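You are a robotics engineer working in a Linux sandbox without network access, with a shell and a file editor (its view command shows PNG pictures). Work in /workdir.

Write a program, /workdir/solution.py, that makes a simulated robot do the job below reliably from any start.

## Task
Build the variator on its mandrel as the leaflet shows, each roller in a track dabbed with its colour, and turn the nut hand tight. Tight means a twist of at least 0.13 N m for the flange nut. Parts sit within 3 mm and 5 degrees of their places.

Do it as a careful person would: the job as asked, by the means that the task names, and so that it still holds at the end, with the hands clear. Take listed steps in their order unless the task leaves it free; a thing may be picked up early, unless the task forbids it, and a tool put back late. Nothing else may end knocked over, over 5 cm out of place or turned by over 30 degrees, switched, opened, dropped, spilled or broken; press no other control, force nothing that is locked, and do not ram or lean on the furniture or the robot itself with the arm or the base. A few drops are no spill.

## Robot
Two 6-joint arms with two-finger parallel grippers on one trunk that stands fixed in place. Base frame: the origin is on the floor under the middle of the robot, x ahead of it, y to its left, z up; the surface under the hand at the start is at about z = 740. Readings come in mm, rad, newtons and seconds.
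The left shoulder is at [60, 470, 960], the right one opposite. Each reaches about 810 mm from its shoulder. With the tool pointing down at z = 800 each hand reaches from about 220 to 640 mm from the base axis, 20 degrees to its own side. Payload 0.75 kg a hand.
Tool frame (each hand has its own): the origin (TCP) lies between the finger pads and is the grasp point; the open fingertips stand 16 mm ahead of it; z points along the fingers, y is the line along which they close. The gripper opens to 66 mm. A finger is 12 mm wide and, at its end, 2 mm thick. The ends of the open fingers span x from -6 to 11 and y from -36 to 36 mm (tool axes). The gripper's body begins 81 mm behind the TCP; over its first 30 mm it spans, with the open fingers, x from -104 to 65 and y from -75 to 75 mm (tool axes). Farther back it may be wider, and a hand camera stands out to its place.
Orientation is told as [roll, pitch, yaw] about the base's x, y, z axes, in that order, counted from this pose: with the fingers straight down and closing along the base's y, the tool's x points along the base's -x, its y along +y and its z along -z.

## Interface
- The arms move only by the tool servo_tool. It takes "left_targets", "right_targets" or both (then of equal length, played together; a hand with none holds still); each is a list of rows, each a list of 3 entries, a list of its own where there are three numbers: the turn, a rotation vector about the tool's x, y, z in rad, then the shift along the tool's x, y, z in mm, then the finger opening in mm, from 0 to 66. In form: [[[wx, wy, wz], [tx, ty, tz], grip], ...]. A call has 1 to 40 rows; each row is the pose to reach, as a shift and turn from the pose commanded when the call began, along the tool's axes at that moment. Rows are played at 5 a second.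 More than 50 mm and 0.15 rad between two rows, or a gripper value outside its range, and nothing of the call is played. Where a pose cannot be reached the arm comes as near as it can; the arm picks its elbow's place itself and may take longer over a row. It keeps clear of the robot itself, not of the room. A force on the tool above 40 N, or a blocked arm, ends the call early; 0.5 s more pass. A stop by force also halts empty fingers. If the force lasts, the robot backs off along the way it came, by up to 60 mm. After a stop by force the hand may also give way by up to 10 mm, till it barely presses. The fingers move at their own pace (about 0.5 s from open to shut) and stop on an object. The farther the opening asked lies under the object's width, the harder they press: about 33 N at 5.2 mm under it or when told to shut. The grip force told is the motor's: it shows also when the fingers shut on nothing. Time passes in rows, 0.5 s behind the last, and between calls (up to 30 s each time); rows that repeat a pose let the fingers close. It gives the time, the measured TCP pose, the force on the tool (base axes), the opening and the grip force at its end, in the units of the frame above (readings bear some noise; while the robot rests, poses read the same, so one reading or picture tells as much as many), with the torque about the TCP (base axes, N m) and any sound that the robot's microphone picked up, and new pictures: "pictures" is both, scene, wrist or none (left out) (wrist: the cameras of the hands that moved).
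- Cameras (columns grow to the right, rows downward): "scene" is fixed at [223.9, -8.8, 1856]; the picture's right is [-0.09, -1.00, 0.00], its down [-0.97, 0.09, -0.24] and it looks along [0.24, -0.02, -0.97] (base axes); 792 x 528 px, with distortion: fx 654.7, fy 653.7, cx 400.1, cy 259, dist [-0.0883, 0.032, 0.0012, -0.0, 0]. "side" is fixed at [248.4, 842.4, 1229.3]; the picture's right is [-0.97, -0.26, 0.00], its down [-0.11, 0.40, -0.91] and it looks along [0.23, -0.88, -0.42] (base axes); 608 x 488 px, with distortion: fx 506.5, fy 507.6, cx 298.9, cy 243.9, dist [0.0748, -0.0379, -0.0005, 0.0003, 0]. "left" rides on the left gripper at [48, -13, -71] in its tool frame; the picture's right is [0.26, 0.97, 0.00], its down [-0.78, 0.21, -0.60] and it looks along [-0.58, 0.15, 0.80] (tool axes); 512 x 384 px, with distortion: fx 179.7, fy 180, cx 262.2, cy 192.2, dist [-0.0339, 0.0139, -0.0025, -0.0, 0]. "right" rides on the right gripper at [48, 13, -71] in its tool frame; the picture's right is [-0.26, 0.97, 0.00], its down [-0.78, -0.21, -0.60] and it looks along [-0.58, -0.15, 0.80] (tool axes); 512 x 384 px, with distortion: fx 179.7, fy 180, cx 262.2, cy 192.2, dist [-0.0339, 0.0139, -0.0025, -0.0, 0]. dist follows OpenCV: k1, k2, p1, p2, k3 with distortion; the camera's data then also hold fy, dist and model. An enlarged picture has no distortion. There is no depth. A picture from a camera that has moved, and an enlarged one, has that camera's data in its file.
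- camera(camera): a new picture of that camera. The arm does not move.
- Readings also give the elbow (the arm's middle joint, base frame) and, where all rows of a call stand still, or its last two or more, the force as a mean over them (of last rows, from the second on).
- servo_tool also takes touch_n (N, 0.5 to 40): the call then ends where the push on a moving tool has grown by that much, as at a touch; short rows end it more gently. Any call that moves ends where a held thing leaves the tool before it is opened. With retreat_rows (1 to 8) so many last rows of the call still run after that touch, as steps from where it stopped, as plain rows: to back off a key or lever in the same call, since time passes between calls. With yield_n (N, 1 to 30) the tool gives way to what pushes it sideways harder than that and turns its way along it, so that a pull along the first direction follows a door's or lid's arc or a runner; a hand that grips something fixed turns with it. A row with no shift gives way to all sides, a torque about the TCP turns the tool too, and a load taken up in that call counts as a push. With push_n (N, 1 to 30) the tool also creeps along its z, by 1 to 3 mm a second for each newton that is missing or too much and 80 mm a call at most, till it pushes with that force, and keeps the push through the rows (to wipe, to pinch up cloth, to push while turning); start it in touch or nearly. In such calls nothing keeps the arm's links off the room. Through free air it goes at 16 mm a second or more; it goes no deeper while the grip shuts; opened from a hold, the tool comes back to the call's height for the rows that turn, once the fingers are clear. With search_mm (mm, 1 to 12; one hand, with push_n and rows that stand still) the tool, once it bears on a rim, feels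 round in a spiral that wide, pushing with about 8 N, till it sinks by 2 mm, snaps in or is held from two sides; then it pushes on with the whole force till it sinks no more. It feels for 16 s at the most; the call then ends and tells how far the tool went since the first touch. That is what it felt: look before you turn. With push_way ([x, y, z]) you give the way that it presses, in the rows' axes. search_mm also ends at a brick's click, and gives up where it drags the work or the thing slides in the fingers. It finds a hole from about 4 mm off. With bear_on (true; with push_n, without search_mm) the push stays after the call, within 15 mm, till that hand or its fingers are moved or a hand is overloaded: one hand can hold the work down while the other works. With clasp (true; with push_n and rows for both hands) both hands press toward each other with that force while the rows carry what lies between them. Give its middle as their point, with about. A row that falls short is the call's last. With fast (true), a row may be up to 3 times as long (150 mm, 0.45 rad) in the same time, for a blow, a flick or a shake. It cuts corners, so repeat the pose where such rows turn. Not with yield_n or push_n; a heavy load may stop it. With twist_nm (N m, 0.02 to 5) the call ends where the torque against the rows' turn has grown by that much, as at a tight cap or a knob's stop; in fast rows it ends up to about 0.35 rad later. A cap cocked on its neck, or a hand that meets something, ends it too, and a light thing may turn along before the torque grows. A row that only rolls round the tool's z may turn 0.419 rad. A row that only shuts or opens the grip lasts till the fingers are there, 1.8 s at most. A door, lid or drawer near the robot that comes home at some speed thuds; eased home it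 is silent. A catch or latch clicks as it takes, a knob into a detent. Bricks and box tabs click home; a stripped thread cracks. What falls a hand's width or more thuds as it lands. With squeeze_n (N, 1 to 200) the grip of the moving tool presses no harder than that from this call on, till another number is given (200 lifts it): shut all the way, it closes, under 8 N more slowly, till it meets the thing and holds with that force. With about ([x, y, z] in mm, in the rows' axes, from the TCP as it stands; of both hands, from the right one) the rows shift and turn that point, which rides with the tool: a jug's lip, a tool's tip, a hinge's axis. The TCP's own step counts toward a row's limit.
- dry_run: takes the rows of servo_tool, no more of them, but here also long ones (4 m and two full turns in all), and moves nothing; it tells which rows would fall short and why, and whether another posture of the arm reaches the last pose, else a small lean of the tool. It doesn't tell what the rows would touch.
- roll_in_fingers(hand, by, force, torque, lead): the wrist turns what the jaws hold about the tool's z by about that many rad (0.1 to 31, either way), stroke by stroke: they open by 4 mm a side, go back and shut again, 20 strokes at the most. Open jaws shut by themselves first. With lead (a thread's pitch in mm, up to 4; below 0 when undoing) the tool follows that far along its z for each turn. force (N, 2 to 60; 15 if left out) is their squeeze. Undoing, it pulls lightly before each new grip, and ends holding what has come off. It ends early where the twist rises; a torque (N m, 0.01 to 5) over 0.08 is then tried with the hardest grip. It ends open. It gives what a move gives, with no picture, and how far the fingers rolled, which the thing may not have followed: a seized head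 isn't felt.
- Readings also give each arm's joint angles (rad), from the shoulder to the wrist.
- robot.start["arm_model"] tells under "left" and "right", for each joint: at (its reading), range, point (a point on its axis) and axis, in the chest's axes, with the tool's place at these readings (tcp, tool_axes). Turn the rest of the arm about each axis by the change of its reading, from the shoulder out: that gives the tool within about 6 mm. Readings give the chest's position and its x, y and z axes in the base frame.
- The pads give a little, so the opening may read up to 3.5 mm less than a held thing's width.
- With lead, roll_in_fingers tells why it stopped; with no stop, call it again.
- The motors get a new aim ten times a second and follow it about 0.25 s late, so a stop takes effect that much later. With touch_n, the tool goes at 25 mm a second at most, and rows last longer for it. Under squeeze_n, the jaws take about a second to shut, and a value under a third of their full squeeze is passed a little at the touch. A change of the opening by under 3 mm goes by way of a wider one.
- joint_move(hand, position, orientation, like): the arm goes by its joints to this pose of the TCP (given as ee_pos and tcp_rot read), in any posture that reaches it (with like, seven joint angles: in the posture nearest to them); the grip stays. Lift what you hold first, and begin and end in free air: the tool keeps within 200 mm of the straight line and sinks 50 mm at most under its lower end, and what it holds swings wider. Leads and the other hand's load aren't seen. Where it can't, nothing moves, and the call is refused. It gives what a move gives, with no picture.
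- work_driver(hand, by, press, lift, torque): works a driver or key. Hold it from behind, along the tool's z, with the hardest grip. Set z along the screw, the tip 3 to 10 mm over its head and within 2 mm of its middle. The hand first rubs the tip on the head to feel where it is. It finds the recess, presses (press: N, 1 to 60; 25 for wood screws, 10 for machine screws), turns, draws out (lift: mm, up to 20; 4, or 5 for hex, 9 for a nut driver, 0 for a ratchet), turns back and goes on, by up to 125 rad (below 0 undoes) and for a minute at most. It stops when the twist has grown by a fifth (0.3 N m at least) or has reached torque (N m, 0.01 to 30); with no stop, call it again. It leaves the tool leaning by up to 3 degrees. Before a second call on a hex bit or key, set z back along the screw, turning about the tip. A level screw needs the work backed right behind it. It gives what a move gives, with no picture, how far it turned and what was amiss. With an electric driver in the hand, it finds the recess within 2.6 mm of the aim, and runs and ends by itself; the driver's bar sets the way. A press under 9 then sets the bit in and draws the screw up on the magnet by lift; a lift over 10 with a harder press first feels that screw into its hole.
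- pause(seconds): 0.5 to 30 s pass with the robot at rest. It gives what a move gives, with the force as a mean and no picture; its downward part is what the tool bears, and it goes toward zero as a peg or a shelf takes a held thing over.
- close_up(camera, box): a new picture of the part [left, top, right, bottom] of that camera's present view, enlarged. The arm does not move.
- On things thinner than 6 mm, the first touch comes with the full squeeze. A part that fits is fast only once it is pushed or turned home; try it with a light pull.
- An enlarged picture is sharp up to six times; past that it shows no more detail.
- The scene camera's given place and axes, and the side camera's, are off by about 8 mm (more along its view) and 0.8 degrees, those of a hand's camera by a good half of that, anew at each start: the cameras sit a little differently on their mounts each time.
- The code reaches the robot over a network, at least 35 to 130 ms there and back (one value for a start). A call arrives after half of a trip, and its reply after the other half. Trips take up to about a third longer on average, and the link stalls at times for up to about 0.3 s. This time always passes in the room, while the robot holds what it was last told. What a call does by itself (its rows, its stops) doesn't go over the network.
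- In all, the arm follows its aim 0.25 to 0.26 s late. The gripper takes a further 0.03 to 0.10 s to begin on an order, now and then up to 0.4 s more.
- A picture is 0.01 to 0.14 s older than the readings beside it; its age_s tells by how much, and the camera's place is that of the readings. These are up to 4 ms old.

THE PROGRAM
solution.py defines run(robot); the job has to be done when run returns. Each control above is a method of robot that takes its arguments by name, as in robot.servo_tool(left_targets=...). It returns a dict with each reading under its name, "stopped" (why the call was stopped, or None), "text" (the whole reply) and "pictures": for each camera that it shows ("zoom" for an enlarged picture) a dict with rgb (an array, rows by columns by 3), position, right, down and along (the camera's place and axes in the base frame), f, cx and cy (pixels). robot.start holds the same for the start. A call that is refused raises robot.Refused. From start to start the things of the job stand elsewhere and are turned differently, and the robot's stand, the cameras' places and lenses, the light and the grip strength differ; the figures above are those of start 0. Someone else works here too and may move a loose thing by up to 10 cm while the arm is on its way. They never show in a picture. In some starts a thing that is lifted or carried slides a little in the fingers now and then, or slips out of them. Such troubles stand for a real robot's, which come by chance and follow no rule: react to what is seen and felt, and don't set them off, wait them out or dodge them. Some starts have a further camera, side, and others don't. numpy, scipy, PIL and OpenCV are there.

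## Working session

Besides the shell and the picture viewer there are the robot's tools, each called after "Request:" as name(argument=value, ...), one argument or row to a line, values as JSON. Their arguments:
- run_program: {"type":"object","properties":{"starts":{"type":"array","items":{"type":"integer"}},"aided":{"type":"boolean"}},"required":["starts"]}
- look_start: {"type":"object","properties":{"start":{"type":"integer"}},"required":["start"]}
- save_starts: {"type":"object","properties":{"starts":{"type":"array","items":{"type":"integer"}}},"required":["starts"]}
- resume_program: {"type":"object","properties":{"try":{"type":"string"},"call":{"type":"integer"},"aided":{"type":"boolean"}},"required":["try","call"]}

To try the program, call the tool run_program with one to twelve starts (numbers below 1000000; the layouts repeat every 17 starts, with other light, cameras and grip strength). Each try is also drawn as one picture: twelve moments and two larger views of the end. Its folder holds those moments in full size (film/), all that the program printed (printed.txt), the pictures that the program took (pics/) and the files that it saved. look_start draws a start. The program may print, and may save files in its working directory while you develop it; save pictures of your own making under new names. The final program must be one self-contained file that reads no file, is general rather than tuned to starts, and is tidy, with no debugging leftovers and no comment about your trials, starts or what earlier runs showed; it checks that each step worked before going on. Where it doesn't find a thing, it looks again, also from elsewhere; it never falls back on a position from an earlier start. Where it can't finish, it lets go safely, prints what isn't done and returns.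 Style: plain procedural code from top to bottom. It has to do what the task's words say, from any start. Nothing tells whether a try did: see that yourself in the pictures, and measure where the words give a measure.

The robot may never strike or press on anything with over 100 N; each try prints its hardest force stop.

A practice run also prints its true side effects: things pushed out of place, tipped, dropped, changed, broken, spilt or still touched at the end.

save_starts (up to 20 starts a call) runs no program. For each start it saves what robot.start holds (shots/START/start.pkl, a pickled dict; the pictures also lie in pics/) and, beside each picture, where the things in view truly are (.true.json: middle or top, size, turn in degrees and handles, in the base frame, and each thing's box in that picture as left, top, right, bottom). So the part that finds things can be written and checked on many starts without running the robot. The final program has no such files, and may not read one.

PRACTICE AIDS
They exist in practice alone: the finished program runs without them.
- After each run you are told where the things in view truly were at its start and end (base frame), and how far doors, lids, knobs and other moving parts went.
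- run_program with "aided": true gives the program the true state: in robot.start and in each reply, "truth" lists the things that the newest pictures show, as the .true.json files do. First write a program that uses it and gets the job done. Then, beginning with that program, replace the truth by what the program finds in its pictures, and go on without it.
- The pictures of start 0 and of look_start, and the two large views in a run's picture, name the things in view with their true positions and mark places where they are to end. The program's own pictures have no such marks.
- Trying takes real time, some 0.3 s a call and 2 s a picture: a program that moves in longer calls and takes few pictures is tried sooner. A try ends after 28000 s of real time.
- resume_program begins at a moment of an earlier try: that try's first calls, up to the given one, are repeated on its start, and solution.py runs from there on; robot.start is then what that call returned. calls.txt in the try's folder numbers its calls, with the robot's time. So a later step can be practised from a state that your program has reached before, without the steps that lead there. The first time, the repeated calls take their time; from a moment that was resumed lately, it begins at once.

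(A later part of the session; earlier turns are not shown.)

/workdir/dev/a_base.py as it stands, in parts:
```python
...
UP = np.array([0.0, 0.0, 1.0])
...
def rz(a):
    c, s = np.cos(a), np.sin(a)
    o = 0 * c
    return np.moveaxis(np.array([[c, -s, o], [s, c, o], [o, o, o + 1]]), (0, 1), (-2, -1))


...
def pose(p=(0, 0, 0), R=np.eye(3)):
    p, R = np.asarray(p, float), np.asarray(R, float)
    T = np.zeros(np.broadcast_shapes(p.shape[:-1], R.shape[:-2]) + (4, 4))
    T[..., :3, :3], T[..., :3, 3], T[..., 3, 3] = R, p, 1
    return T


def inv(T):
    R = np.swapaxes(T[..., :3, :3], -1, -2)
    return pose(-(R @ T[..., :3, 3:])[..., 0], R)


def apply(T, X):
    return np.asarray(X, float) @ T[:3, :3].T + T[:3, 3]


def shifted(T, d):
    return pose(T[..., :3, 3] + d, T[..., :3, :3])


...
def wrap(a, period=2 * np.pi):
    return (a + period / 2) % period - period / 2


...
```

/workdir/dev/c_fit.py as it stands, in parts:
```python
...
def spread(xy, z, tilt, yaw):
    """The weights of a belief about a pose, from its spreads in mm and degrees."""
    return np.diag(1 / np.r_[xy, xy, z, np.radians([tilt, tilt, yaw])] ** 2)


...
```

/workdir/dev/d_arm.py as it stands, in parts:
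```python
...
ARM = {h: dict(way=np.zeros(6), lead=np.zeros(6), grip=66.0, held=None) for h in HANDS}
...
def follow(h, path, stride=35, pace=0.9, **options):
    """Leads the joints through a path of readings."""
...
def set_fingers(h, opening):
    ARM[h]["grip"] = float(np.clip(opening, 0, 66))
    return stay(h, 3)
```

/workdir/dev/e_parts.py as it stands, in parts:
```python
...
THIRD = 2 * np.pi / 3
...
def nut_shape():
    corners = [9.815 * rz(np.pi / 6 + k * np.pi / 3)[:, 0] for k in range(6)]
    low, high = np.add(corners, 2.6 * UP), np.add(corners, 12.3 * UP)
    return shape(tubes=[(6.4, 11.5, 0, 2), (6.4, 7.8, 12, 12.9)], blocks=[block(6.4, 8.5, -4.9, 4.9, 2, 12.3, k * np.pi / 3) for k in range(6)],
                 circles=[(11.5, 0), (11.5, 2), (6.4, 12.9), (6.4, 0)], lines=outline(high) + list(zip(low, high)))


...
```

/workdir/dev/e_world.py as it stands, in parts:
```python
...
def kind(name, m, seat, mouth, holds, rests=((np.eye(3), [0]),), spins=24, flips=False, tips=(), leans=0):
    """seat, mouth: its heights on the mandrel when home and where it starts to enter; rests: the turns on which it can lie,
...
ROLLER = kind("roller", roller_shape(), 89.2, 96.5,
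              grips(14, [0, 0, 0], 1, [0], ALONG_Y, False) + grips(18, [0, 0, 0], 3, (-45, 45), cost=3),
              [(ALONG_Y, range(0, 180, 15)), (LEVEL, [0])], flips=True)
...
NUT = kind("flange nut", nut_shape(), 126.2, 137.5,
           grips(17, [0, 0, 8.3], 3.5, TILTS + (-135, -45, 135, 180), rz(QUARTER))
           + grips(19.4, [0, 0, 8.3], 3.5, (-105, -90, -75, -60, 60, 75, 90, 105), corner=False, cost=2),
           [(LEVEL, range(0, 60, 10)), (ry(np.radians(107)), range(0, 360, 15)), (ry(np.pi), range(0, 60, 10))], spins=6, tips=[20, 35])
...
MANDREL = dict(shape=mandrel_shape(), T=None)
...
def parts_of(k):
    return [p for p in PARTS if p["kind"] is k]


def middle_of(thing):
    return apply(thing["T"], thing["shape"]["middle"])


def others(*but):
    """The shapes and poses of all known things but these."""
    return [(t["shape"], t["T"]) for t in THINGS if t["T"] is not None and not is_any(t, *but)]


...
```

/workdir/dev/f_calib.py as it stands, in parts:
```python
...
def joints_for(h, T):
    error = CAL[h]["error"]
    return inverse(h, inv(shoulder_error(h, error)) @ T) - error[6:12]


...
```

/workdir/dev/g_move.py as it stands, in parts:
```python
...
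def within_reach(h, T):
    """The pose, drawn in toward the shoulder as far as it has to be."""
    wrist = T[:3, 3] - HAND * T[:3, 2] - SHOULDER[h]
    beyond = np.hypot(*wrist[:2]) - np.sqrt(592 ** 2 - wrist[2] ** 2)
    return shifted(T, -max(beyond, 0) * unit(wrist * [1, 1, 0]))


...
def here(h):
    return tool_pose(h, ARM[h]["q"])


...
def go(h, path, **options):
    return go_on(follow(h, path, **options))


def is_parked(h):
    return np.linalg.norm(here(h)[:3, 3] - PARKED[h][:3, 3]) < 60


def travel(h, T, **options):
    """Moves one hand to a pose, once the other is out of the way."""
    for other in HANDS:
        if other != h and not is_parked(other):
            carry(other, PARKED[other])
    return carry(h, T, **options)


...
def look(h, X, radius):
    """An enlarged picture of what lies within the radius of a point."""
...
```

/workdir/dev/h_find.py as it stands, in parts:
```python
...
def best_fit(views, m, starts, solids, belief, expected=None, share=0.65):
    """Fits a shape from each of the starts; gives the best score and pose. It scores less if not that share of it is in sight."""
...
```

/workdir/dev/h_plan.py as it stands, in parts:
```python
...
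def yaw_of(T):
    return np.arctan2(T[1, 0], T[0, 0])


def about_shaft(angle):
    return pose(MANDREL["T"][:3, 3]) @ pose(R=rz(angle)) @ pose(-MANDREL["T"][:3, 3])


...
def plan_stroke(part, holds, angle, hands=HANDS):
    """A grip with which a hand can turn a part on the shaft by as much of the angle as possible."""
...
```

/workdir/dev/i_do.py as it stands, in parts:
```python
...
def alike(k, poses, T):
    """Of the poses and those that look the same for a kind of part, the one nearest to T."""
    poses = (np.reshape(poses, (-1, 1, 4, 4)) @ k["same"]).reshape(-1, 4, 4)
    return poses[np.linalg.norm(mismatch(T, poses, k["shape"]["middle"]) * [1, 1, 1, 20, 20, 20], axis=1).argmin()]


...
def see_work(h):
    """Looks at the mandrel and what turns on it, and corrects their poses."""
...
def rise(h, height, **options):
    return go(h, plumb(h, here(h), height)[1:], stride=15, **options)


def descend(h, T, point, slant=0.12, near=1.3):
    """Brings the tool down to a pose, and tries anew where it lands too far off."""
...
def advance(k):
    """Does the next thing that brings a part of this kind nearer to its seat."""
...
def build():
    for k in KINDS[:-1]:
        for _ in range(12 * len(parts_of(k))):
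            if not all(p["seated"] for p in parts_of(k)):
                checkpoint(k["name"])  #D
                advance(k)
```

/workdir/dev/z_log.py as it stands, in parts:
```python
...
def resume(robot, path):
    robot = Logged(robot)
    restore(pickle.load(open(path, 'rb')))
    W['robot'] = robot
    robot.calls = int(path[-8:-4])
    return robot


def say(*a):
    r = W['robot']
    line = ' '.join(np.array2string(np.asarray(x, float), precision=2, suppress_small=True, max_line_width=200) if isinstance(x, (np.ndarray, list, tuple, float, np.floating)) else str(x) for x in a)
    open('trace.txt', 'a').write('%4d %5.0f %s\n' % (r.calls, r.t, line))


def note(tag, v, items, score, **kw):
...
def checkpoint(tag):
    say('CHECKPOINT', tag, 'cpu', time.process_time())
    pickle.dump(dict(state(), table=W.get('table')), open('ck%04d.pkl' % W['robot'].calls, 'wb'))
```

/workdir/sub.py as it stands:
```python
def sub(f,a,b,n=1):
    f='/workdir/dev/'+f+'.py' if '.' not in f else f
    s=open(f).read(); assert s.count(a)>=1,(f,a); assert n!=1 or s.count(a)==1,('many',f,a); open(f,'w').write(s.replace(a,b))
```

```bash
cd /workdir/dev; cat f_calib.py g_survey.py h_find.py
```

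```text
# ---------------------------------------------------------------- where the arms and their cameras truly are

# For each arm: shift and turn of its shoulder, offsets of its six joints, shift and turn of its camera.
ERROR_SPREAD = np.array([4] * 3 + [0.008] * 3 + [0.003, 0.006, 0.006] + [0.04] * 3 + [5] * 3 + [0.008] * 3)
CAL = {h: dict(error=np.zeros(18), belief=np.diag(ERROR_SPREAD ** -2), expected=np.zeros(18), mounts=[]) for h in HANDS}
SIGHTINGS = []


def shoulder_error(h, error):
    return nudge(np.eye(4), error[:6], SHOULDER[h])


def tool_pose(h, q, error=None):
    error = CAL[h]["error"] if error is None else error
    return shoulder_error(h, error) @ forward(h, q + error[6:12])


def joints_for(h, T):
    error = CAL[h]["error"]
    return inverse(h, inv(shoulder_error(h, error)) @ T) - error[6:12]


def mount(h, error=None):
    error = CAL[h]["error"] if error is None else error
    return CAL[h]["mount"] @ pose(error[12:15], turn(error[15:]))


def camera_pose(picture):
    u, _, vt = np.linalg.svd(np.stack([picture["right"], picture["down"], picture["along"]], 1))
    return pose(picture["position"], u @ vt)


def place_view(v):
    """Puts a hand camera's view where the present knowledge of the arm says that it was taken."""
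    v["q"] = inverse(v["hand"], v["told"] @ inv(CAL[v["hand"]]["mount"]))
    v["tool"] = tool_pose(v["hand"], v["q"])
    v["T"] = v["tool"] @ mount(v["hand"])
    v["fingers"] = [(fingers_shape(v["width"]), v["tool"], -0.8)]
    return v


def note_mount(h, reply):
    """Learns where the robot takes the camera to sit on the hand."""
    CAL[h]["mounts"].append(inv(forward(h, ARM[h]["q"])) @ camera_pose(reply["pictures"][h]))
    T = np.mean(CAL[h]["mounts"], 0)
    u, _, vt = np.linalg.svd(T[:3, :3])
    CAL[h]["mount"] = pose(T[:3, 3], u @ vt)


def hand_view(h, picture):
    """A view from a hand's camera. Its pose is told more finely than the tool's, so the joints are reckoned from it."""
    return place_view(dict(make_view(picture, None), hand=h, told=camera_pose(picture), width=ARM[h]["width"]))


def fit_mount(h, views):
    """Finds how the camera sits on the hand from the outlines of the fingers, each view at another opening."""
    cal = CAL[h]
    prior, origin = np.diag(ERROR_SPREAD[12:] ** -2), cal["mount"][:3, 3]
    for v in views:
        v.update(T=cal["mount"], fingers=[], own=fingers_shape(v["width"]))
    tries = [[search(v, v["own"], [pose(depth * cal["mount"][:3, 2])], 12)[0] for v in views] for depth in range(-16, 17, 4)]
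    T = pose(np.median([T[:3, 3] for _, T in max(tries, key=lambda found: sum(f[0] for f in found))], 0))
    for sigma in (9, 7, 5, 4, 3, 2, 2, 1.5, 1.2, 1, 1):
        H, b, score = np.zeros((6, 6)), np.zeros(6), 0.0
        for v in views:
            X, D = seen_edges(v, v["own"], T)
            X = apply(T, X)
            u, n, depth = edge_lines(v, X, D @ T[:3, :3].T)
            offset, weight = match_edges(v, u, n, sigma)
            J = edge_jacobian(v, X, u, n, depth, origin)
            H, b = H + J.T * weight @ J / (8 * sigma ** 2), b + J.T * weight @ offset / (8 * sigma ** 2)
            score += weight.mean() / len(views)
        T = nudge(T, np.linalg.solve(H + prior, b - prior @ np.r_[apply(T, origin) - origin, rotvec(T[:3, :3])]), origin)
    if score > 0.55:
        D = inv(cal["mount"]) @ inv(T) @ cal["mount"]
        axes = np.kron(np.eye(2), cal["mount"][:3, :3])
        cal["error"][12:] = cal["expected"][12:] = np.r_[D[:3, 3], rotvec(D[:3, :3])]
        cal["belief"][12:, 12:] = prior + axes.T @ softened(H, 0.2, 0.002) @ axes
    return bool(score > 0.55)


def softened(H, mm, rad):
    """The weights of a measurement once a least error is allowed for."""
    return H @ np.linalg.inv(np.eye(6) + np.diag([mm ** 2] * 3 + [rad ** 2] * 3) @ H)


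def note_sighting(thing, v, T, H):
    SIGHTINGS.append(dict(thing=thing, hand=v["hand"], told=v["told"], seen=inv(v["T"]) @ T, H=softened(H, 0.2, 0.002), rounds=0))


def mismatch(T, goal, point):
    """Shift of a point of a thing, and turn, from one pose to another."""
    return np.concatenate([(goal - T)[..., :3, :] @ np.append(point, 1), rotvec(goal[..., :3, :3] @ np.swapaxes(T[..., :3, :3], -1, -2))], -1)


def calibrate():
    """Finds the arms' errors and the poses of the things that stand level, so that all sightings of these agree."""
    marks = list({id(s["thing"]): s["thing"] for s in SIGHTINGS}.values())
    for _ in range(3):
        size = 36 + 6 * len(marks)
        H, b = np.zeros((size, size)), np.zeros(size)
        for i, h in enumerate(HANDS):
            cal, arm = CAL[h], np.arange(18) + 18 * i
            H[np.ix_(arm, arm)] += cal["belief"]
            b[arm] += cal["belief"] @ (cal["expected"] - cal["error"])
            for j, thing in enumerate(marks):
                mine = [s for s in SIGHTINGS if s["hand"] == h and s["thing"] is thing]
                if not mine:
                    continue
                q, seen = inverse(h, np.array([s["told"] for s in mine]) @ inv(cal["mount"])), np.array([s["seen"] for s in mine])
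                r = np.array([mismatch(thing["T"], tool_pose(h, q, e) @ mount(h, e) @ seen, thing["shape"]["middle"])
                              for e in cal["error"] + 1e-5 * np.eye(19, 18, -1)])
                k = np.ix_(*[np.r_[arm, np.arange(6) + 36 + 6 * j]] * 2)
                for n, s in enumerate(mine):
                    J = np.hstack([(r[1:, n] - r[0, n]).T / 1e-5, -np.eye(6)])
                    s["misfit"] = r[0, n] @ s["H"] @ r[0, n]
                    weighted = J.T @ s["H"] / (1 + s["misfit"] / 30 * (s["rounds"] > 0))
                    s["rounds"] += 1
                    H[k] += weighted @ J
                    b[k[1][0]] -= weighted @ r[0, n]
        for j, thing in enumerate(marks):
            k, T = np.arange(6) + 36 + 6 * j, thing["T"]
            belief = spread(100, 0.1, 0.02, 100)
            H[np.ix_(k, k)] += belief
            b[k] += belief @ np.r_[0, 0, TABLE - T[2, 3], np.cross(T[:3, 2], UP)]
        step = np.linalg.solve(H, b)
        for i, h in enumerate(HANDS):
            CAL[h]["error"] += step[18 * i:18 * i + 18]
        for j, thing in enumerate(marks):
            thing["T"] = nudge(thing["T"], step[36 + 6 * j:42 + 6 * j], apply(thing["T"], thing["shape"]["middle"]))


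# ---------------------------------------------------------------- a map of the table

MAP = dict(T=pose([520, 50, TABLE + 20009], [[0, -1, 0], [-1, 0, 0], [0, 0, -1]]), f=10000.0, c=np.array([270.0, 165.0]))
SURVEY = dict(left=((350, 380, 0, -5), (380, 190, -20, -10), (490, 420, 10, -5), (510, 160, -40, 5)),
              right=((360, -290, 10, -10), (340, -100, 0, -10), (520, -350, 20, -5), (520, -110, 50, 15)))
TILES = ([85, 0, 285, 150], [240, 0, 440, 150], [85, 115, 285, 265], [240, 115, 440, 265])


def map_of(views):
    """Blends views into one picture of the table from straight above, 2 mm to the pixel."""
    cells = on_level(MAP, np.stack(np.meshgrid(np.arange(0, 544, 4) + 1.5, np.arange(0, 332, 4) + 1.5), -1), TABLE + 9)
    fine = on_level(MAP, np.stack(np.meshgrid(np.arange(544), np.arange(332)), -1), TABLE + 9)
    total, weights = np.zeros((2, 332, 544, 3)), np.zeros((2, 332, 544, 1))
    for v in views:
        seen = in_sight(place_view(v), cells.reshape(-1, 3), []).reshape(cells.shape[:2]).astype(np.uint8)
        inside = np.clip(cv2.distanceTransform(seen, cv2.DIST_L2, 3) - 1, 0, 5) ** 2
        steep = unit(v["T"][:3, 3] - cells)[..., 2].clip(0) ** 16
        weight = cv2.resize(inside * steep, (544, 332))[..., None]
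        total[HANDS.index(v["hand"])] += weight * sample(v, project(v, fine)[0])
        weights[HANDS.index(v["hand"])] += weight
    both = (weights[..., 0] > 0.3).all(0)
    left, right = total[:, both] / weights[:, both] + 1
    cast = np.sqrt(np.median(left / right, 0))
    rgb = np.minimum((total[0] / cast + total[1] * cast) / (weights.sum(0) + 1e-12), 255)
    chart = make_view(dict(rgb=rgb, f=MAP["f"], cx=MAP["c"][0], cy=MAP["c"][1]), MAP["T"])
    return dict(chart, points=fine, grain=0.5, covered=weights.sum(0)[..., 0] > 0)


def overview():
    """Pictures of the whole table from above."""
    views = []
    for h in HANDS:
        for x, y, yaw, tilt in SURVEY[h]:
            note_mount(h, travel(h, pose([x, y, 1000], tool_axes(np.radians(yaw), np.radians(tilt))), pictures="wrist"))
            views += [zoom(h, box) for box in TILES]
            if not CAL[h].get("fingers"):
                shots = []
                for opening in (14, 40, 66):
                    set_fingers(h, opening)
                    shots.append(zoom(h, [152, 130, 372, 295]))
                CAL[h]["fingers"] = fit_mount(h, shots)
    return views


def peaks(value, apart, most):
    """The table's points at the highest peaks of a map, at least so many mm apart."""
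    value, found = value.astype(np.float32), []
    while len(found) < most and value.max() > 0:
        y, x = np.unravel_index(value.argmax(), value.shape)
        found.append(on_level(MAP, [x, y], TABLE + 9))
        cv2.circle(value, (int(x), int(y)), int(apart / 2), 0, -1)
    return found


def tint(rgb):
    """Colour without brightness: red against green and blue against green."""
    logs = np.log(np.asarray(rgb, np.float32) + 4)
    return logs[..., [0, 2]] - logs[..., 1:2]


def mat_tint(chart):
    X = chart["points"]
    return np.median(tint(chart["rgb"] / 64)[chart["covered"] & (X[..., 0] > 380) & (np.abs(X[..., 1]) < 450) & (tint(chart["rgb"] / 64)[..., 0] < -0.15)], 0)


def mandrel_spots(chart):
    """Where the map shows the most blue in a ring as large as the mandrel's base."""
    colour = tint(chart["rgb"] / 64)
    blue = (colour[..., 1] > mat_tint(chart)[1] + 0.33) & (colour[..., 0] < -0.1)
    r = np.hypot(*np.mgrid[-45:46, -45:46]) * 2
    share = cv2.filter2D(blue.astype(np.float32), -1, ((r > 50) & (r < 88)).astype(np.float32))
    X = chart["points"]
    return peaks(share * (X[..., 0] > 270) * (X[..., 0] < 740), 120, 3)


def leaning(T, angle, pivot, count=4):
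    """The pose and its like, tipped by the angle to several sides."""
    return [T] + [nudge(T, np.r_[0, 0, 0, angle * rz(2 * np.pi * k / count)[0]], pivot) for k in range(count)]


def sight_mandrel(v, T, reach):
    """Looks for the mandrel's round part in one view, then for its base; gives score, pose and weights."""
    m, middle = MANDREL["shape"], T[:3, 3] + 50 * UP
    on_base = m["X"][:, 2] < 20
    top, base = (dict(m, X=m["X"][k], D=m["D"][k], sides=sides) for k, sides in ((~on_base, m["sides"]), (on_base, m["sides"][:0])))
    guesses = [shifted(L, k * (middle - v["T"][:3, 3])) for L in leaning(T, 0.07, middle) for k in (-0.07, -0.025, 0.025, 0.07)]
    starts = [T] + [G for _, G in search(v, top, guesses, reach, shrink=4)[:4]]
    R, score, count, H = max((fit([v], top, G, spread(10, 10, 4, 1), sigmas=(7, 5, 3.5, 2.5, 1.5, 1)) for G in starts), key=lambda f: f[1] * (f[2] > 80))
    turns = search(v, base, [R @ pose(R=rz(a)) for a in np.radians(np.arange(-90, 90, 3))], 2, shrink=4)
    fits = [fit([v], m, G, spread(10, 10, 4, 5), sigmas=(5, 3.5, 2.5, 1.5, 1, 1)) for G in [R] + [G for _, G in turns[:2]]]
    R, score, count, H = max(fits, key=lambda f: f[1])
    return score * (count > 120), R, H


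def learn_arms(chart):
    """Each hand looks at the mandrel from several sides; this tells both its place and the errors of the arms."""
    spots = mandrel_spots(chart)
    for h in HANDS:
        earlier, good = [], 0
        while good < 4 and len(earlier) < 9:
            known = MANDREL["T"] is not None
            X = MANDREL["T"][:3, 3] + 45 * UP if known else spots[len(earlier) // 2 % len(spots)] + 35 * UP
            _, T = viewpoint(h, X, 235, 850 if good > 1 else 935, earlier, spare=20 if good > 1 else 40)
            earlier.append(T)
            note_mount(h, travel(h, T, pictures="wrist"))
            v = look(h, X, 105 if good else 150)
            score, T, H = sight_mandrel(v, MANDREL["T"] if known else pose(X - 44 * UP), 30 if good > 1 else 75)
            note("mandrel", v, [(MANDREL["shape"], T)], score)  #D
            if score > 0.62:
                MANDREL["T"] = MANDREL["T"] if known else T
                note_sighting(MANDREL, v, T, H)
                calibrate()
                good += 1
        if good < 2:
            raise Setback("the mandrel was not found")


def find_boards(views):
    """Finds the boards and the leaflet; the boards' edges also refine what is known of the arms."""
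    chart = map_of(views)
    yaws = np.radians(np.arange(-21, 22, 3))
    for h, y in zip(HANDS, (330, -210)):
        board = BOARDS[h]
        T = search(chart, board["shape"], [pose([500, y, TABLE], rz(a)) for a in yaws], 170, shrink=1, most=200)[0][1]
        board["T"] = fit([chart], board["shape"], T, spread(10, 0.01, 0.01, 5), sigmas=(3, 2, 1.5, 1))[0]
        for v in views:
            T, score, count, H = fit([v], board["shape"], board["T"], spread(4, 4, 0.7, 1), others(board), sigmas=(3, 2, 1.5, 1))
            if score > 0.6 and count > 60:
                note_sighting(board, v, T, H)
    calibrate()
    chart = map_of(views)
    LEAFLET["T"] = search(chart, LEAFLET["shape"], [pose([720, 60, TABLE], rz(a)) for a in np.radians(np.arange(-22, 23, 2))], 150, shrink=1, most=200)[0][1]
    return chart


# ---------------------------------------------------------------- finding the parts

def colour_of(v, m, T):
    """The colour of what a view shows within a shape's outline."""
    middle, eye = apply(T, m["middle"]), v["T"][:3, 3]
    grid = np.stack(np.meshgrid(*[np.linspace(-1, 1, 26)] * 2), -1).reshape(-1, 2) * m["radius"]
    across = np.linalg.svd((middle - eye)[None])[2][1:]
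    X = middle + grid @ across
    X = X[hidden(m, apply(inv(T), eye + 2 * (X - eye)), apply(inv(T), eye), 0.6)]
    X = X[in_sight(v, X, [])]
    return np.median(sample(v, project(v, X)[0][None])[0], 0) if len(X) else np.zeros(3)


def views_of(views, X, radius, most=2):
    """The views that show the surroundings of a point, the steepest first."""
    ring = X + radius * np.array([(0, 0, 0), (1, 0, 0), (0, 1, 0), (-1, 0, 0), (0, -1, 0)])
    rated = [(in_sight(v, ring, []).mean() * 3 + unit(v["T"][:3, 3] - X)[2], k) for k, v in enumerate(views)]
    return [views[k] for rating, k in sorted(rated, reverse=True)[:most] if rating > 1.8]


def table_mask(chart):
    """Which cells of the map belong to the table top."""
    mat = (np.linalg.norm(tint(chart["rgb"] / 64) - mat_tint(chart), axis=2) < 0.17) & chart["covered"]
    count, labels, stats, _ = cv2.connectedComponentsWithStats(cv2.morphologyEx(mat.astype(np.uint8), cv2.MORPH_OPEN, np.ones((5, 5))))
    points = [np.argwhere(labels == k)[:, ::-1] for k in range(1, count) if stats[k, 4] > 0.15 * stats[1:, 4].max()]
    points += [project(MAP, apply(b["T"], b["shape"]["hull"]))[0] for b in BOARDS.values()]
    return cv2.fillConvexPoly(np.zeros(mat.shape, np.uint8), cv2.convexHull(np.vstack(points).astype(np.int32)), 1)


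def unexplained(chart):
    """How much each cell of the map looks like a small thing that is not known yet."""
    logs = np.log(chart["rgb"].astype(np.float32) / 64 + 25)
    gx, gy = cv2.Sobel(logs, -1, 1, 0), cv2.Sobel(logs, -1, 0, 1)
    free = cv2.erode(table_mask(chart) * chart["covered"], np.ones((7, 7)))
    behind = apply(inv(LEAFLET["T"]), chart["points"])
    free[(behind[..., 0] > 20) & (np.abs(behind[..., 1]) < 209 + 0.7 * behind[..., 0])] = 0
    for m, T in others(*BOARDS.values()):
        X = apply(T, m["hull"])
        hull = cv2.convexHull(project(MAP, X)[0].round().astype(np.int32))
        cv2.polylines(cv2.fillConvexPoly(free, hull, 0), [hull], True, 0, int(3 + 0.12 * min(X[:, 2].max() - TABLE, 70)))
    for h, board in BOARDS.items():
        for x, y, r, z in PEGS[h] + [(x * side, y, 4, 9) for x in range(116, 141, 6) for side in (-1, 1) for y in (-110, 110)]:
            cv2.circle(free, tuple(project(MAP, apply(board["T"], [x, y, 9]))[0].round().astype(int).tolist()), int(r / 2 + z / 10 + 1), 0, -1)
    xx, yy, xy = (cv2.GaussianBlur((a * b).sum(2) * free, (0, 0), 3.5) for a, b in ((gx, gx), (gy, gy), (gx, gy)))
    return np.sqrt(np.maximum((xx + yy) / 2 - np.hypot((xx - yy) / 2, xy), 0)) * free


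def rest_guesses(k, X):
    """The ways in which a kind of part may lie at a spot."""
    stands = [BOARDS[h]["T"] @ home for h in HANDS for kept, home in STANDS[h] if kept is k]
    return ([resting(k["shape"], rz(np.radians(yaw)) @ R, X) for R, yaws in k["rests"] for yaw in yaws]
            + [T @ pose(R=rz(np.radians(yaw))) for T in stands if np.linalg.norm((T[:3, 3] - X)[:2]) < 30 for yaw in k["rests"][0][1][:4]])


def pixels_per_mm(v, T):
    return v["f"] / np.linalg.norm(v["T"][:3, 3] - T[:3, 3])


def best_fit(views, m, starts, solids, belief, expected=None, share=0.65):
    """Fits a shape from each of the starts; gives the best score and pose. It scores less if not that share of it is in sight."""
    sigmas = np.clip(np.array([1.3, 0.9, 0.55, 0.3, 0.15, 0.15]) * pixels_per_mm(views[0], starts[0]), [3, 2, 1.5, 1.2, 1, 1], 10)
    fits = [fit(views, m, T, belief, solids, sigmas, expected) for T in starts]
    open_view = dict(T=views[0]["T"], f=1, c=9, size=99, fingers=[])
    full = [share * len(seen_edges(open_view, m, f[0])[0]) for f in fits]
    return max(((score * min(1, count / max(n, 20)), T) for (T, score, count, _), n in zip(fits, full)), key=lambda f: f[0])


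def match(views, k, guesses, reach, solids):
    """The best of the guesses about a part, each slid up to reach mm and fitted: (score, pose)."""
    views = [without_edges_of(v, solids) for v in views]
    v, m = views[0], k["shape"]
    shrink = int(np.clip(round(pixels_per_mm(v, guesses[0]) * (1.6 if k["leans"] else 0.6)), 1, 6))
    found = search(v, m, guesses, reach, solids, shrink)
    if k["leans"]:
        tipped = [L for _, T in found[:3] for a in (0.5, 1.1) for L in leaning(T, a * k["leans"], apply(T, m["middle"]), 6)[1:]]
        tipped = [resting(m, L[:3, :3], apply(L, m["middle"])) for L in tipped]
        found = sorted(found + search(v, m, tipped, 12, solids, shrink), key=lambda f: -f[0])
    starts = [T for _, T in found[:6]] or guesses[:1]
    firm = best_fit(views, m, starts, solids, spread(5, 0.08, 0.1, 15))
    loose = best_fit(views, m, [firm[1]] + starts[:3], solids, spread(5, 4, 8, 15))
    score, T = loose if loose[0] > firm[0] + (0 if k["leans"] else 0.07) else firm
    X, middle = apply(T, m["hull"]), apply(T, m["middle"])
    sunk, sight = max(0, (ground(middle[None])[0] - X[:, 2]).max()) * (not k["leans"]), v["T"][:3, 3] - middle
    T = shifted(T, sight * sunk / sight[2])
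    return score * (1 - np.mean(gaps(apply(T, m["X"]), solids, floor=False) < -1.5)) ** 2, T


def read_colour(rgb):
    """Blue or yellow."""
    return "blue" if rgb[2] > rgb[0] else "yellow"


def adopt(k, T, v):
    """Takes a fitted pose as that of a missing part of its kind."""
    colour = read_colour(colour_of(v, k["shape"], T)) if k is ROLLER else None
    missing = [p for p in parts_of(k) if p["T"] is None]
    part = next((p for p in missing if p["colour"] == colour), missing[0])
    part.update(T=T, colour=colour, views=[v])


def missing_kinds():
    return [k for k in KINDS if any(p["T"] is None for p in parts_of(k))]


def examine(X, radius, kinds, earlier=()):
    """Takes a close look at a spot, and notes the missing part that lies there."""
    size = max(k["shape"]["radius"] for k in kinds)
    rated = {h: viewpoint(h, X, 150 + size, 830, earlier) for h in HANDS}
    h = min(HANDS, key=lambda h: rated[h][0] + 1.5 * is_parked(h))
    if rated[h][1] is None:
        return None
    travel(h, rated[h][1])
    if ARM[h]["width"] < 55:
        set_fingers(h, 66)
    v = look(h, X, radius + size + 5)
    results = [(*match([v], k, rest_guesses(k, X), radius + 0.4 * k["shape"]["radius"], others()), k) for k in kinds]
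    score, T, k = max(results, key=lambda r: r[0])
    note("examine " + k["name"], v, [(k["shape"], T)], [r[0] for r in results], X=X, kinds=[k["name"] for k in kinds], radius=radius)  #D
    if score > 0.56:
        adopt(k, T, v)
    return rated[h][1]


def check_stands(views):
    for h in HANDS:
        for k, home in STANDS[h]:
            T = BOARDS[h]["T"] @ home
            if not is_any(k, *missing_kinds()) or any(p["T"] is not None and np.linalg.norm(p["T"][:3, 3] - T[:3, 3]) < 10 for p in PARTS):
                continue
            near = views_of(views, T[:3, 3], 20)
            score, T = best_fit(near, k["shape"], [T @ pose(R=rz(np.radians(a))) for a in k["rests"][0][1][:4]], others(), spread(1.5, 0.08, 0.1, 2))
            note("stand " + k["name"], None, [], score)  #D
            if score > 0.42:
                adopt(k, T, near[0])
            elif is_any(k, *missing_kinds()):
                examine(T[:3, 3], 8, [k])


def find_parts(views, chart, most=20):
    """Looks closely at whatever the map shows that could be a missing part."""
    for k in [k for k in missing_kinds() if k["leans"]]:
        spots, rated = peaks(cv2.GaussianBlur(unexplained(chart), (0, 0), 13), 100, 2), []
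        spots += [search(chart, k["shape"], [pose([500, y, TABLE + 5], rz(a)) for a in np.radians(range(0, 120, 15))], 230)[0][1][:3, 3]
                  for y in (380, 100, -180, -400)]
        for X in spots:
            near = views_of(views, X + 20 * UP, 50)
            if near and all(np.linalg.norm(X - T[:3, 3]) > 8 for _, T in rated):
                rated.append(match(near, k, rest_guesses(k, X), 30, others()))
        rated.sort(key=lambda r: -r[0])
        note("map " + k["name"], None, [], rated[0][0])  #D
        if rated[0][0] > 0.56:
            adopt(k, rated[0][1], views_of(views, rated[0][1][:3, 3], 50)[0])
        for X in [rated[0][1][:3, 3]] + spots:
            if is_any(k, *missing_kinds()):
                examine(X, 30, [k])
    unseen = np.ones(chart["covered"].shape, np.uint8)
    note("map", chart, [], 0)  #D
    while most > 0 and any(not k["leans"] for k in missing_kinds()):
        spots = peaks(unexplained(chart) * unseen, 30, min(most, sum(p["T"] is None for p in PARTS)))
        most -= max(len(spots), 1)
        for X in sorted(spots, key=lambda X: X[1] * (1 if is_parked("left") else -1)):
            cv2.circle(unseen, tuple(project(MAP, X)[0].round().astype(int).tolist()), 10, 0, -1)
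            kinds = [k for k in missing_kinds() if not k["leans"]]
            if kinds and gaps(X[None], [(p["shape"], p["T"]) for p in PARTS if p["T"] is not None])[0] > 2:
                examine(X, 20, kinds)


def survey():
    views = overview()
    learn_arms(map_of(views))
    chart = find_boards(views)
    W["table"] = cv2.distanceTransform(table_mask(chart), cv2.DIST_L2, 3) * 2
    check_stands(views)
    find_parts(views, chart)
```

```bash
cd /workdir; python3 - <<'E'
from sub import sub
sub('e_parts','((8.75, 6.75), (6.42, 7), (3.41, 7))','((8.3, 7), (6.42, 7), (3.41, 7))')
sub('h_find','score, T = loose if loose[0] > firm[0] + (0 if k["leans"] else 0.07) else firm','score, T = loose if loose[0] > firm[0] + (0 if k["leans"] else 0.15 if k is ROLLER else 0.07) else firm')
E
ls runs/023_start46/*.pkl; grep -v CHECKP runs/023_start46/trace.txt | tail -30; cat build.py sub.py
```

```text
runs/023_start46/ck0083.pkl
runs/023_start46/ck0098.pkl
runs/023_start46/ck0115.pkl
runs/023_start46/ck0124.pkl
runs/023_start46/ck0159.pkl
runs/023_start46/ck0167.pkl
runs/023_start46/ck0183.pkl
runs/023_start46/ck0193.pkl
runs/023_start46/ck0214.pkl
runs/023_start46/ck0217.pkl
runs/023_start46/ck0226.pkl
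runs/023_start46/ck0239.pkl
runs/023_start46/ck0241.pkl
runs/023_start46/ck0251.pkl
runs/023_start46/ck0276.pkl
runs/023_start46/ck0278.pkl
runs/023_start46/ck0288.pkl
runs/023_start46/log.pkl
runs/023_start46/notes.pkl
 254   364   off [ 0.25  0.15  0.11 -0.    0.   -0.  ]
 254   364 work sliding pulley face v38 0.67
 254   364   off [ 0.48  0.32 -0.14 -0.16 -0.12  2.66]
 259   370   settled [-1.65 -0.05 -0.5 ]
 262   373   settled [ 2.92 -0.83  0.01]
 265   377   settled [0.55 0.24 0.7 ]
 269   381   settled [1.22 0.15 3.48]
 270   381 held roller v39 0.
 273   385   crept to [-0.14  1.37  3.42] force [0.6 0.5 6.2]
 273   385   left 3.42 lift 3
 276   388 seated roller v40 0.67
 276   388   off [-0.51 -0.25 -1.62 -0.16 -1.68 -3.01]
 276   388 MOVE roller right 12.85 1 26
 278   394 loose roller v41 0.79
 278   394   moved [-2.15 -0.24  4.77 -2.02  0.83 -1.37]
 278   394 MOVE roller right 12.87 1 26
 280   395 loose roller v42 0.73
 280   395   moved [ 0.76 -0.12 -0.77 -1.64 -1.7  -0.38]
 285   401   settled [ 0.35 -0.25  0.6 ]
 286   402   closed 13.2 for 14
 288   404 held roller v43 0.72
 288   404   slid [-0.53 -0.12  3.   -2.7  -1.47 -0.48] width 13.2
 288   404 PUT roller right True 12.16 4 22
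 291   415 held roller v44 0.83
 291   415   slid [ 0.2   0.13 -0.38 -0.44  0.14 -0.02] width 13.1
 292   415 work mandrel v45 0.63
 292   415   off [-0.35  0.36  0.16  0.01  0.01  0.07]
 292   415 work sliding pulley face v45 0.7
 292   415   off [-0.68  0.42 -0.26  0.04  0.13  0.26]
 293   416 SETBACK the hand met something on its way down
import sys,os
F=['a_base','b_shape','c_fit','e_parts','e_world','d_arm','f_calib','g_move','g_survey','h_find','h_plan','i_do']
final='final' in sys.argv
s=''.join(open(f'/workdir/dev/{f}.py').read() for f in F+([] if final else ['z_log'])+['k_run'] if os.path.exists(f'/workdir/dev/{f}.py'))
if final: s=''.join(l for l in s.splitlines(True) if not l.rstrip().endswith('#D'))
for a in sys.argv[1:]:
    if a.endswith('.py'): s+='\n\n'+open(a).read()
open('/workdir/solution.py','w').write(s)
compile(s,'solution.py','exec'); print(len(s.splitlines()),'lines')
def sub(f,a,b,n=1):
    f='/workdir/dev/'+f+'.py' if '.' not in f else f
    s=open(f).read(); assert s.count(a)>=1,(f,a); assert n!=1 or s.count(a)==1,('many',f,a); open(f,'w').write(s.replace(a,b))
```

```bash
cd /workdir; cat > rs.py <<'E'
"""python3 rs.py RUN CALL [body.py] : builds a solution that resumes from a checkpoint"""
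import sys,os,glob
run,call=sys.argv[1],int(sys.argv[2])
ck=f'/workdir/runs/{run}/ck{call:04d}.pkl'; assert os.path.exists(ck),ck
body=open(sys.argv[3]).read() if len(sys.argv)>3 else 'def body():\n    build()\n'
open('/workdir/xr.py','w').write(body+f'''

def run(robot):
    resume(robot, {ck!r})
    try:
        body()
    except Setback as e:
        say('SETBACK', e); print(e)
    checkpoint('end')
''')
os.system('python3 /workdir/build.py /workdir/xr.py')
E
python3 rs.py 023_start46 288
```

```text
1902 lines
```

Request:
resume_program(
  try="023_start46",
  call=288,
)

```text
start 46: the program ran to its end; ended at 550 s after 105 calls; force stops 0; side effects: var roller is still touched; var roller is still touched; picture: runs/024_start46/film.png
truly, at the start (base frame, mm): variator mandrel middle [330.0, 91.0, 809.0], turned -6.0 degrees; copper shim middle [367.0, 386.0, 758.0], turned -92.0 degrees; pulley boss middle [520.0, 399.0, 772.0], turned -4.0 degrees; red restrictor ring middle [362.0, 246.0, 759.0], turned -92.0 degrees; sliding pulley face middle [525.0, 219.0, 771.0], turned -161.0 degrees; yellow roller middle [332.0, -151.0, 758.0], turned -179.0 degrees; blue roller middle [377.0, -150.0, 758.0], turned -179.0 degrees; yellow roller middle [333.0, -199.0, 758.0], turned -179.0 degrees; blue roller middle [378.0, -198.0, 758.0], turned -179.0 degrees; yellow roller middle [334.0, -247.0, 758.0], turned -179.0 degrees; blue roller middle [379.0, -246.0, 758.0], turned -179.0 degrees; ramp plate middle [341.0, -389.0, 749.0], turned 15.0 degrees; nylon slider middle [286.0, -6.0, 747.0], turned -31.0 degrees; nylon slider middle [567.0, -233.0, 756.0], turned -114.0 degrees; nylon slider middle [603.0, -22.0, 747.0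], turned 140.0 degrees; starter gear middle [484.0, -287.0, 758.0], turned -89.0 degrees
truly, at the end (base frame, mm): variator mandrel middle [330.0, 91.0, 809.0], turned -6.0 degrees; copper shim middle [330.0, 91.0, 802.0], turned -127.0 degrees; pulley boss middle [330.0, 91.0, 826.0], turned -48.0 degrees; red restrictor ring middle [330.0, 88.0, 846.0], turned -139.0 degrees; sliding pulley face middle [525.0, 219.0, 771.0], turned -161.0 degrees; yellow roller middle [350.0, 183.0, 747.0], turned 96.0 degrees; blue roller middle [341.0, 13.0, 749.0], turned -55.0 degrees; yellow roller middle [-12.0, 104.0, 149.0], turned 146.0 degrees; blue roller middle [516.0, 54.0, 747.0], turned 97.0 degrees; yellow roller middle [402.0, -1.0, 749.0], turned 20.0 degrees; blue roller middle [343.0, 119.0, 858.0], turned 66.0 degrees; ramp plate middle [341.0, -389.0, 749.0], turned 15.0 degrees; nylon slider middle [264.0, -47.0, 749.0], turned 64.0 degrees; nylon slider middle [567.0, -233.0, 756.0], turned -114.0 degrees; nylon slider middle [603.0, -22.0, 747.0], turned 140.0 degrees; starter gear middle [484.0, -287.0, 758.0], turned -89.0 degrees
no way to go on with the roller
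```

```bash
cd /workdir/runs; wc -l 023_start46/calls.txt 024_start46/calls.txt 018_start46/calls.txt; sed -n '80,88p' 023_start46/calls.txt | cut -c1-200; echo; sed -n '80,88p' 024_start46/calls.txt | cut -c1-200; echo; sed -n '284,292p' 023_start46/calls.txt | cut -c1-200; echo; sed -n '284,292p' 024_start46/calls.txt | cut -c1-200; head -5 024_start46/trace.txt; ls 024_start46
```

```text
  293 023_start46/calls.txt
  393 024_start46/calls.txt
   83 018_start46/calls.txt
  769 total
80 117.2 s servo_tool
81 117.2 s close_up
82 120.9 s servo_tool
83 121.0 s close_up
84 124.2 s servo_tool
85 124.3 s close_up
86 126.2 s servo_tool
87 127.1 s servo_tool
88 128.1 s servo_tool

80 117.2 s servo_tool
81 117.2 s close_up
82 120.9 s servo_tool
83 121.0 s close_up
84 124.2 s servo_tool
85 124.3 s close_up
86 126.2 s servo_tool
87 127.1 s servo_tool
88 128.1 s servo_tool

284 399.9 s servo_tool
285 400.8 s servo_tool
286 402.2 s servo_tool
287 403.8 s servo_tool
288 403.9 s close_up
289 412.6 s servo_tool
290 414.9 s servo_tool
291 415.0 s close_up
292 415.1 s close_up

284 399.2 s servo_tool
285 400.1 s servo_tool
286 401.5 s servo_tool
287 403.1 s servo_tool
288 403.2 s close_up
289 411.9 s servo_tool
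290 414.2 s servo_tool
291 414.3 s close_up
292 414.4 s close_up
 288   403 CHECKPOINT roller cpu 0.78
 288   403 PUT roller right True 12.16 4 22
 291   414 held roller v2 0.67
 291   414   slid [-0.5   0.12  1.38  2.   -2.73  0.24] width 12.9
 292   414 work mandrel v3 0.72
calls.txt
ck0288.pkl
ck0300.pkl
ck0309.pkl
ck0328.pkl
ck0339.pkl
ck0349.pkl
ck0377.pkl
ck0387.pkl
ck0390.pkl
ck0393.pkl
film
film.png
log.pkl
notes.pkl
pics
printed.txt
solution.py
trace.txt
v001.png
v002.png
v003.png
v004.png
v005.png
v006.png
v007.png
v008.png
v009.png
v010.png
v011.png
v012.png
v013.png
v014.png
v015.png
v016.png
v017.png
v018.png
v019.png
v020.png
v021.png
v022.png
v023.png
v024.png
v025.png
```

View /workdir/runs/024_start46/film.png

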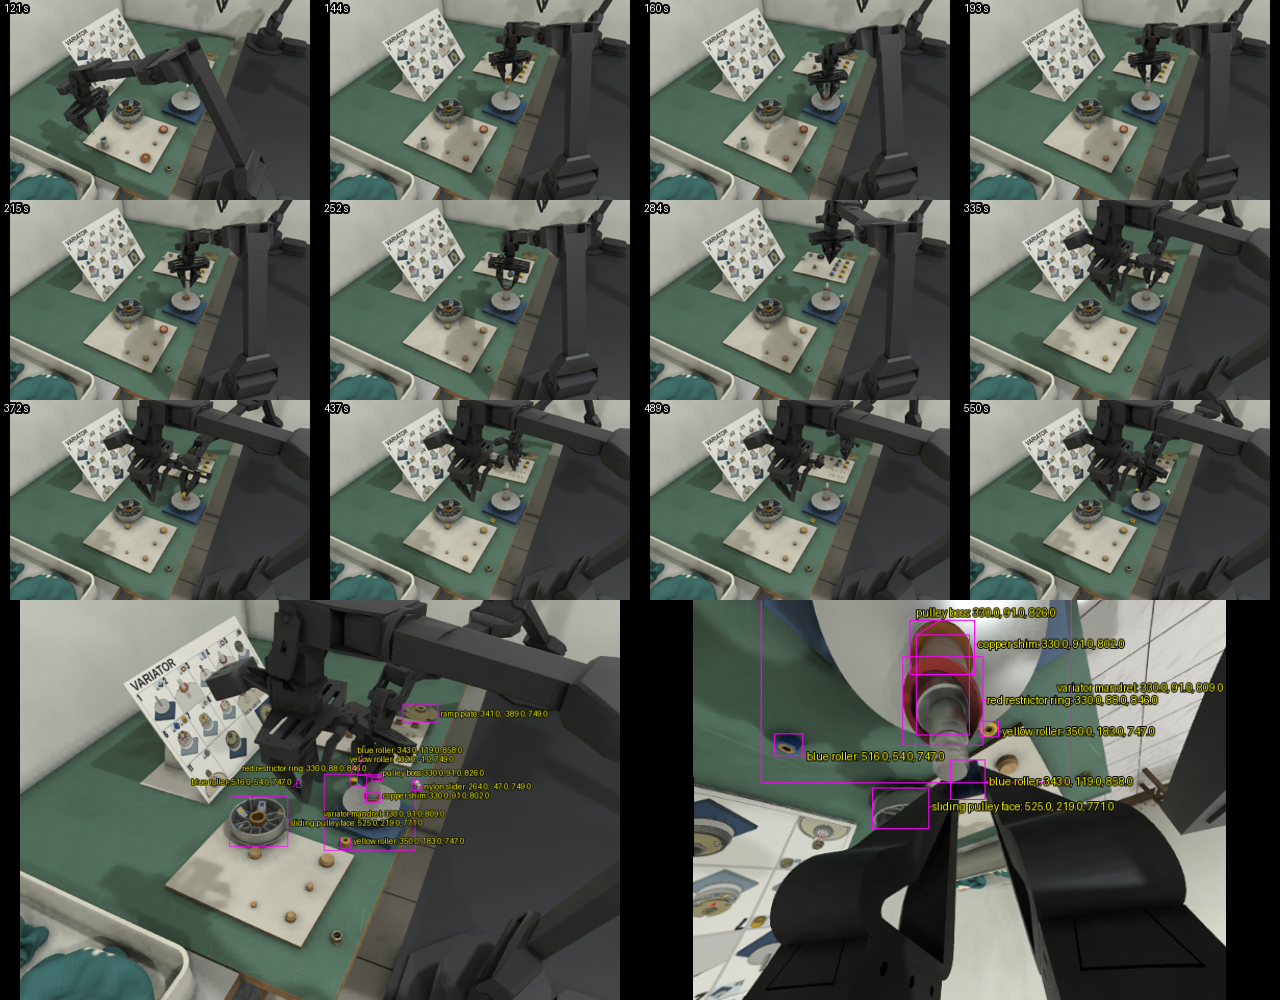

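```bash
cd /workdir
python3 - <<'E'
from sub import sub
sub('e_parts','NUT = kind("flange nut", nut_shape(), 126.2, 137.5,','NUT = kind("flange nut", nut_shape(), 133.0, 137.5,')
E
cat > x4.py <<'E'
def see_nut(h, part):
    m = part['shape']
    v = look(h, middle_of(part), 24)
    starts = [shifted(part['T'], z * UP) @ pose(R=rz(np.radians(a))) for z in (-3, 0, 3) for a in (0, 15, 30, 45)]
    score, T = best_fit([v], m, starts, others(part, MANDREL), spread(0.4, 4, 3, 15), share=0.2)
    note('nut', v, [(m, T)], score)
    T = alike(NUT, T, part['T'])
    say('  nut at', (inv(MANDREL['T']) @ T)[:3, 3], 'tilt', np.degrees(T[:2, 2]), 'yaw', np.degrees(yaw_of(T)), 'believed', np.degrees(yaw_of(part['T'])))
    part['T'] = pose(np.append(MANDREL['T'][:2, 3], T[2, 3]), rz(yaw_of(T)))


def body():
    nut = parts_of(NUT)[0]
    while not nut['seated']:
        advance(NUT)
    see_nut('left' if not is_parked('left') else 'right', nut)
    holds = [g for g in NUT['grips'] if g['width'] == 17]
    s = plan_stroke(nut, holds, -2 * THIRD / 2 * 1.5)
    h, grip = s['hand'], s['grip']
    say('stroke', h, np.degrees(s['angle']), (nut['T'] @ grip['G'])[:3, 2])
    angle = -np.floor(abs(s['angle']) / (np.pi / 3) + 0.02) * np.pi / 3
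    ARM[h]['grip'] = 35
    travel(h, within_reach(h, shifted(nut['T'] @ grip['G'], 35 * UP)))
    see_work(h)
    see_nut(h, nut)
    descend(h, nut['T'] @ grip['G'], grip['pad'])
    first = nut['T'] @ grip['G']
    arc = about_shaft(np.linspace(0, angle, int(abs(angle) / 0.14) + 2))
    stops = 0
    for n in range(22):
        r = set_fingers(h, 0)
        say('closed', ARM[h]['width'], r[h + '_ft_force'], r[h + '_wrist_torque'], apply(inv(MANDREL['T']) @ here(h), grip['pad']))
        start = here(h)
        path = arc @ first
        path[:, 2, 3] -= np.linspace(0, 1, len(arc)) * abs(angle) / 2 / np.pi * 1.5
        r = follow(h, list(joints_for(h, path[1:])), twist_nm=0.3)
        say('turned', np.degrees(yaw_of(here(h) @ inv(start))), r['stopped'], r[h + '_ft_force'], r[h + '_wrist_torque'], ARM[h]['width'], apply(inv(MANDREL['T']) @ here(h), grip['pad']), r['text'][:0])
        open('texts.txt', 'a').write(r['text'] + '\n\n')
        turned = yaw_of(here(h) @ inv(start))
        if not r['stopped']: turned = angle + wrap(turned - angle)
        nut['T'] = about_shaft(turned) @ shifted(nut['T'], turned / 2 / np.pi * 1.5 * UP)
        set_fingers(h, 35)
        stops += bool(r['stopped'])
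        first = shifted(first, (nut['T'] @ grip['G'] - first)[2, 3] * UP)
        back = about_shaft(np.linspace(turned, 0, int(abs(turned) / 0.14) + 2)) @ first
        go(h, list(joints_for(h, back[1:])))
        see_nut(h, nut)
        if stops > 2: break
    rise(h, 40)
    see_work(h)
E
python3 rs.py 018_start46 83 x4.py
```

```text
1950 linesTraceback (most recent call last):
  File "<stdin>", line 2, in <module>
  File "/workdir/sub.py", line 3, in sub
    s=open(f).read(); assert s.count(a)>=1,(f,a); assert n!=1 or s.count(a)==1,('many',f,a); open(f,'w').write(s.replace(a,b))
                             ^^^^^^^^^^^^^
AssertionError: ('/workdir/dev/e_parts.py', 'NUT = kind("flange nut", nut_shape(), 126.2, 137.5,')
```

Request:
resume_program(
  try="018_start46",
  call=83,
)

```text
start 46: the program ran to its end; ended at 144 s after 18 calls; force stops 0; side effects: var nut is still touched; picture: runs/025_start46/film.png
truly, at the start (base frame, mm): variator mandrel middle [330.0, 91.0, 809.0], turned -6.0 degrees; copper shim middle [367.0, 386.0, 758.0], turned -92.0 degrees; pulley boss middle [520.0, 399.0, 772.0], turned -4.0 degrees; red restrictor ring middle [362.0, 246.0, 759.0], turned -92.0 degrees; sliding pulley face middle [525.0, 219.0, 771.0], turned -161.0 degrees; yellow roller middle [332.0, -151.0, 758.0], turned -179.0 degrees; blue roller middle [377.0, -150.0, 758.0], turned -179.0 degrees; yellow roller middle [333.0, -199.0, 758.0], turned -179.0 degrees; blue roller middle [378.0, -198.0, 758.0], turned -179.0 degrees; yellow roller middle [334.0, -247.0, 758.0], turned -179.0 degrees; blue roller middle [379.0, -246.0, 758.0], turned -179.0 degrees; ramp plate middle [341.0, -389.0, 749.0], turned 15.0 degrees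; nylon slider middle [286.0, -6.0, 747.0], turned -31.0 degrees; nylon slider middle [567.0, -233.0, 756.0], turned -114.0 degrees; nylon slider middle [603.0, -22.0, 747.0], turned 140.0 degrees; starter gear middle [484.0, -287.0, 758.0], turned -89.0 degrees
truly, at the end (base frame, mm): variator mandrel middle [330.0, 91.0, 809.0], turned -6.0 degrees; copper shim middle [367.0, 386.0, 758.0], turned -92.0 degrees; pulley boss middle [520.0, 399.0, 772.0], turned -4.0 degrees; red restrictor ring middle [362.0, 246.0, 759.0], turned -92.0 degrees; sliding pulley face middle [525.0, 219.0, 771.0], turned -161.0 degrees; yellow roller middle [332.0, -151.0, 758.0], turned -179.0 degrees; blue roller middle [377.0, -150.0, 758.0], turned -179.0 degrees; yellow roller middle [333.0, -199.0, 758.0], turned -179.0 degrees; blue roller middle [378.0, -198.0, 758.0], turned -179.0 degrees; yellow roller middle [334.0, -247.0, 758.0], turned -179.0 degrees; blue roller middle [379.0, -246.0, 758.0], turned -179.0 degrees; ramp plate middle [341.0, -389.0, 749.0], turned 15.0 degrees; nylon slider middle [286.0, -6.0, 747.0], turned -31.0 degrees; nylon slider middle [567.0, -233.0, 756.0], turned -114.0 degrees; nylon slider middle [603.0, -22.0, 747.0], turned 140.0 degrees; starter gear middle [484.0, -287.0, 758.0], turned -89.0 degrees
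the flange nut does not go down
```

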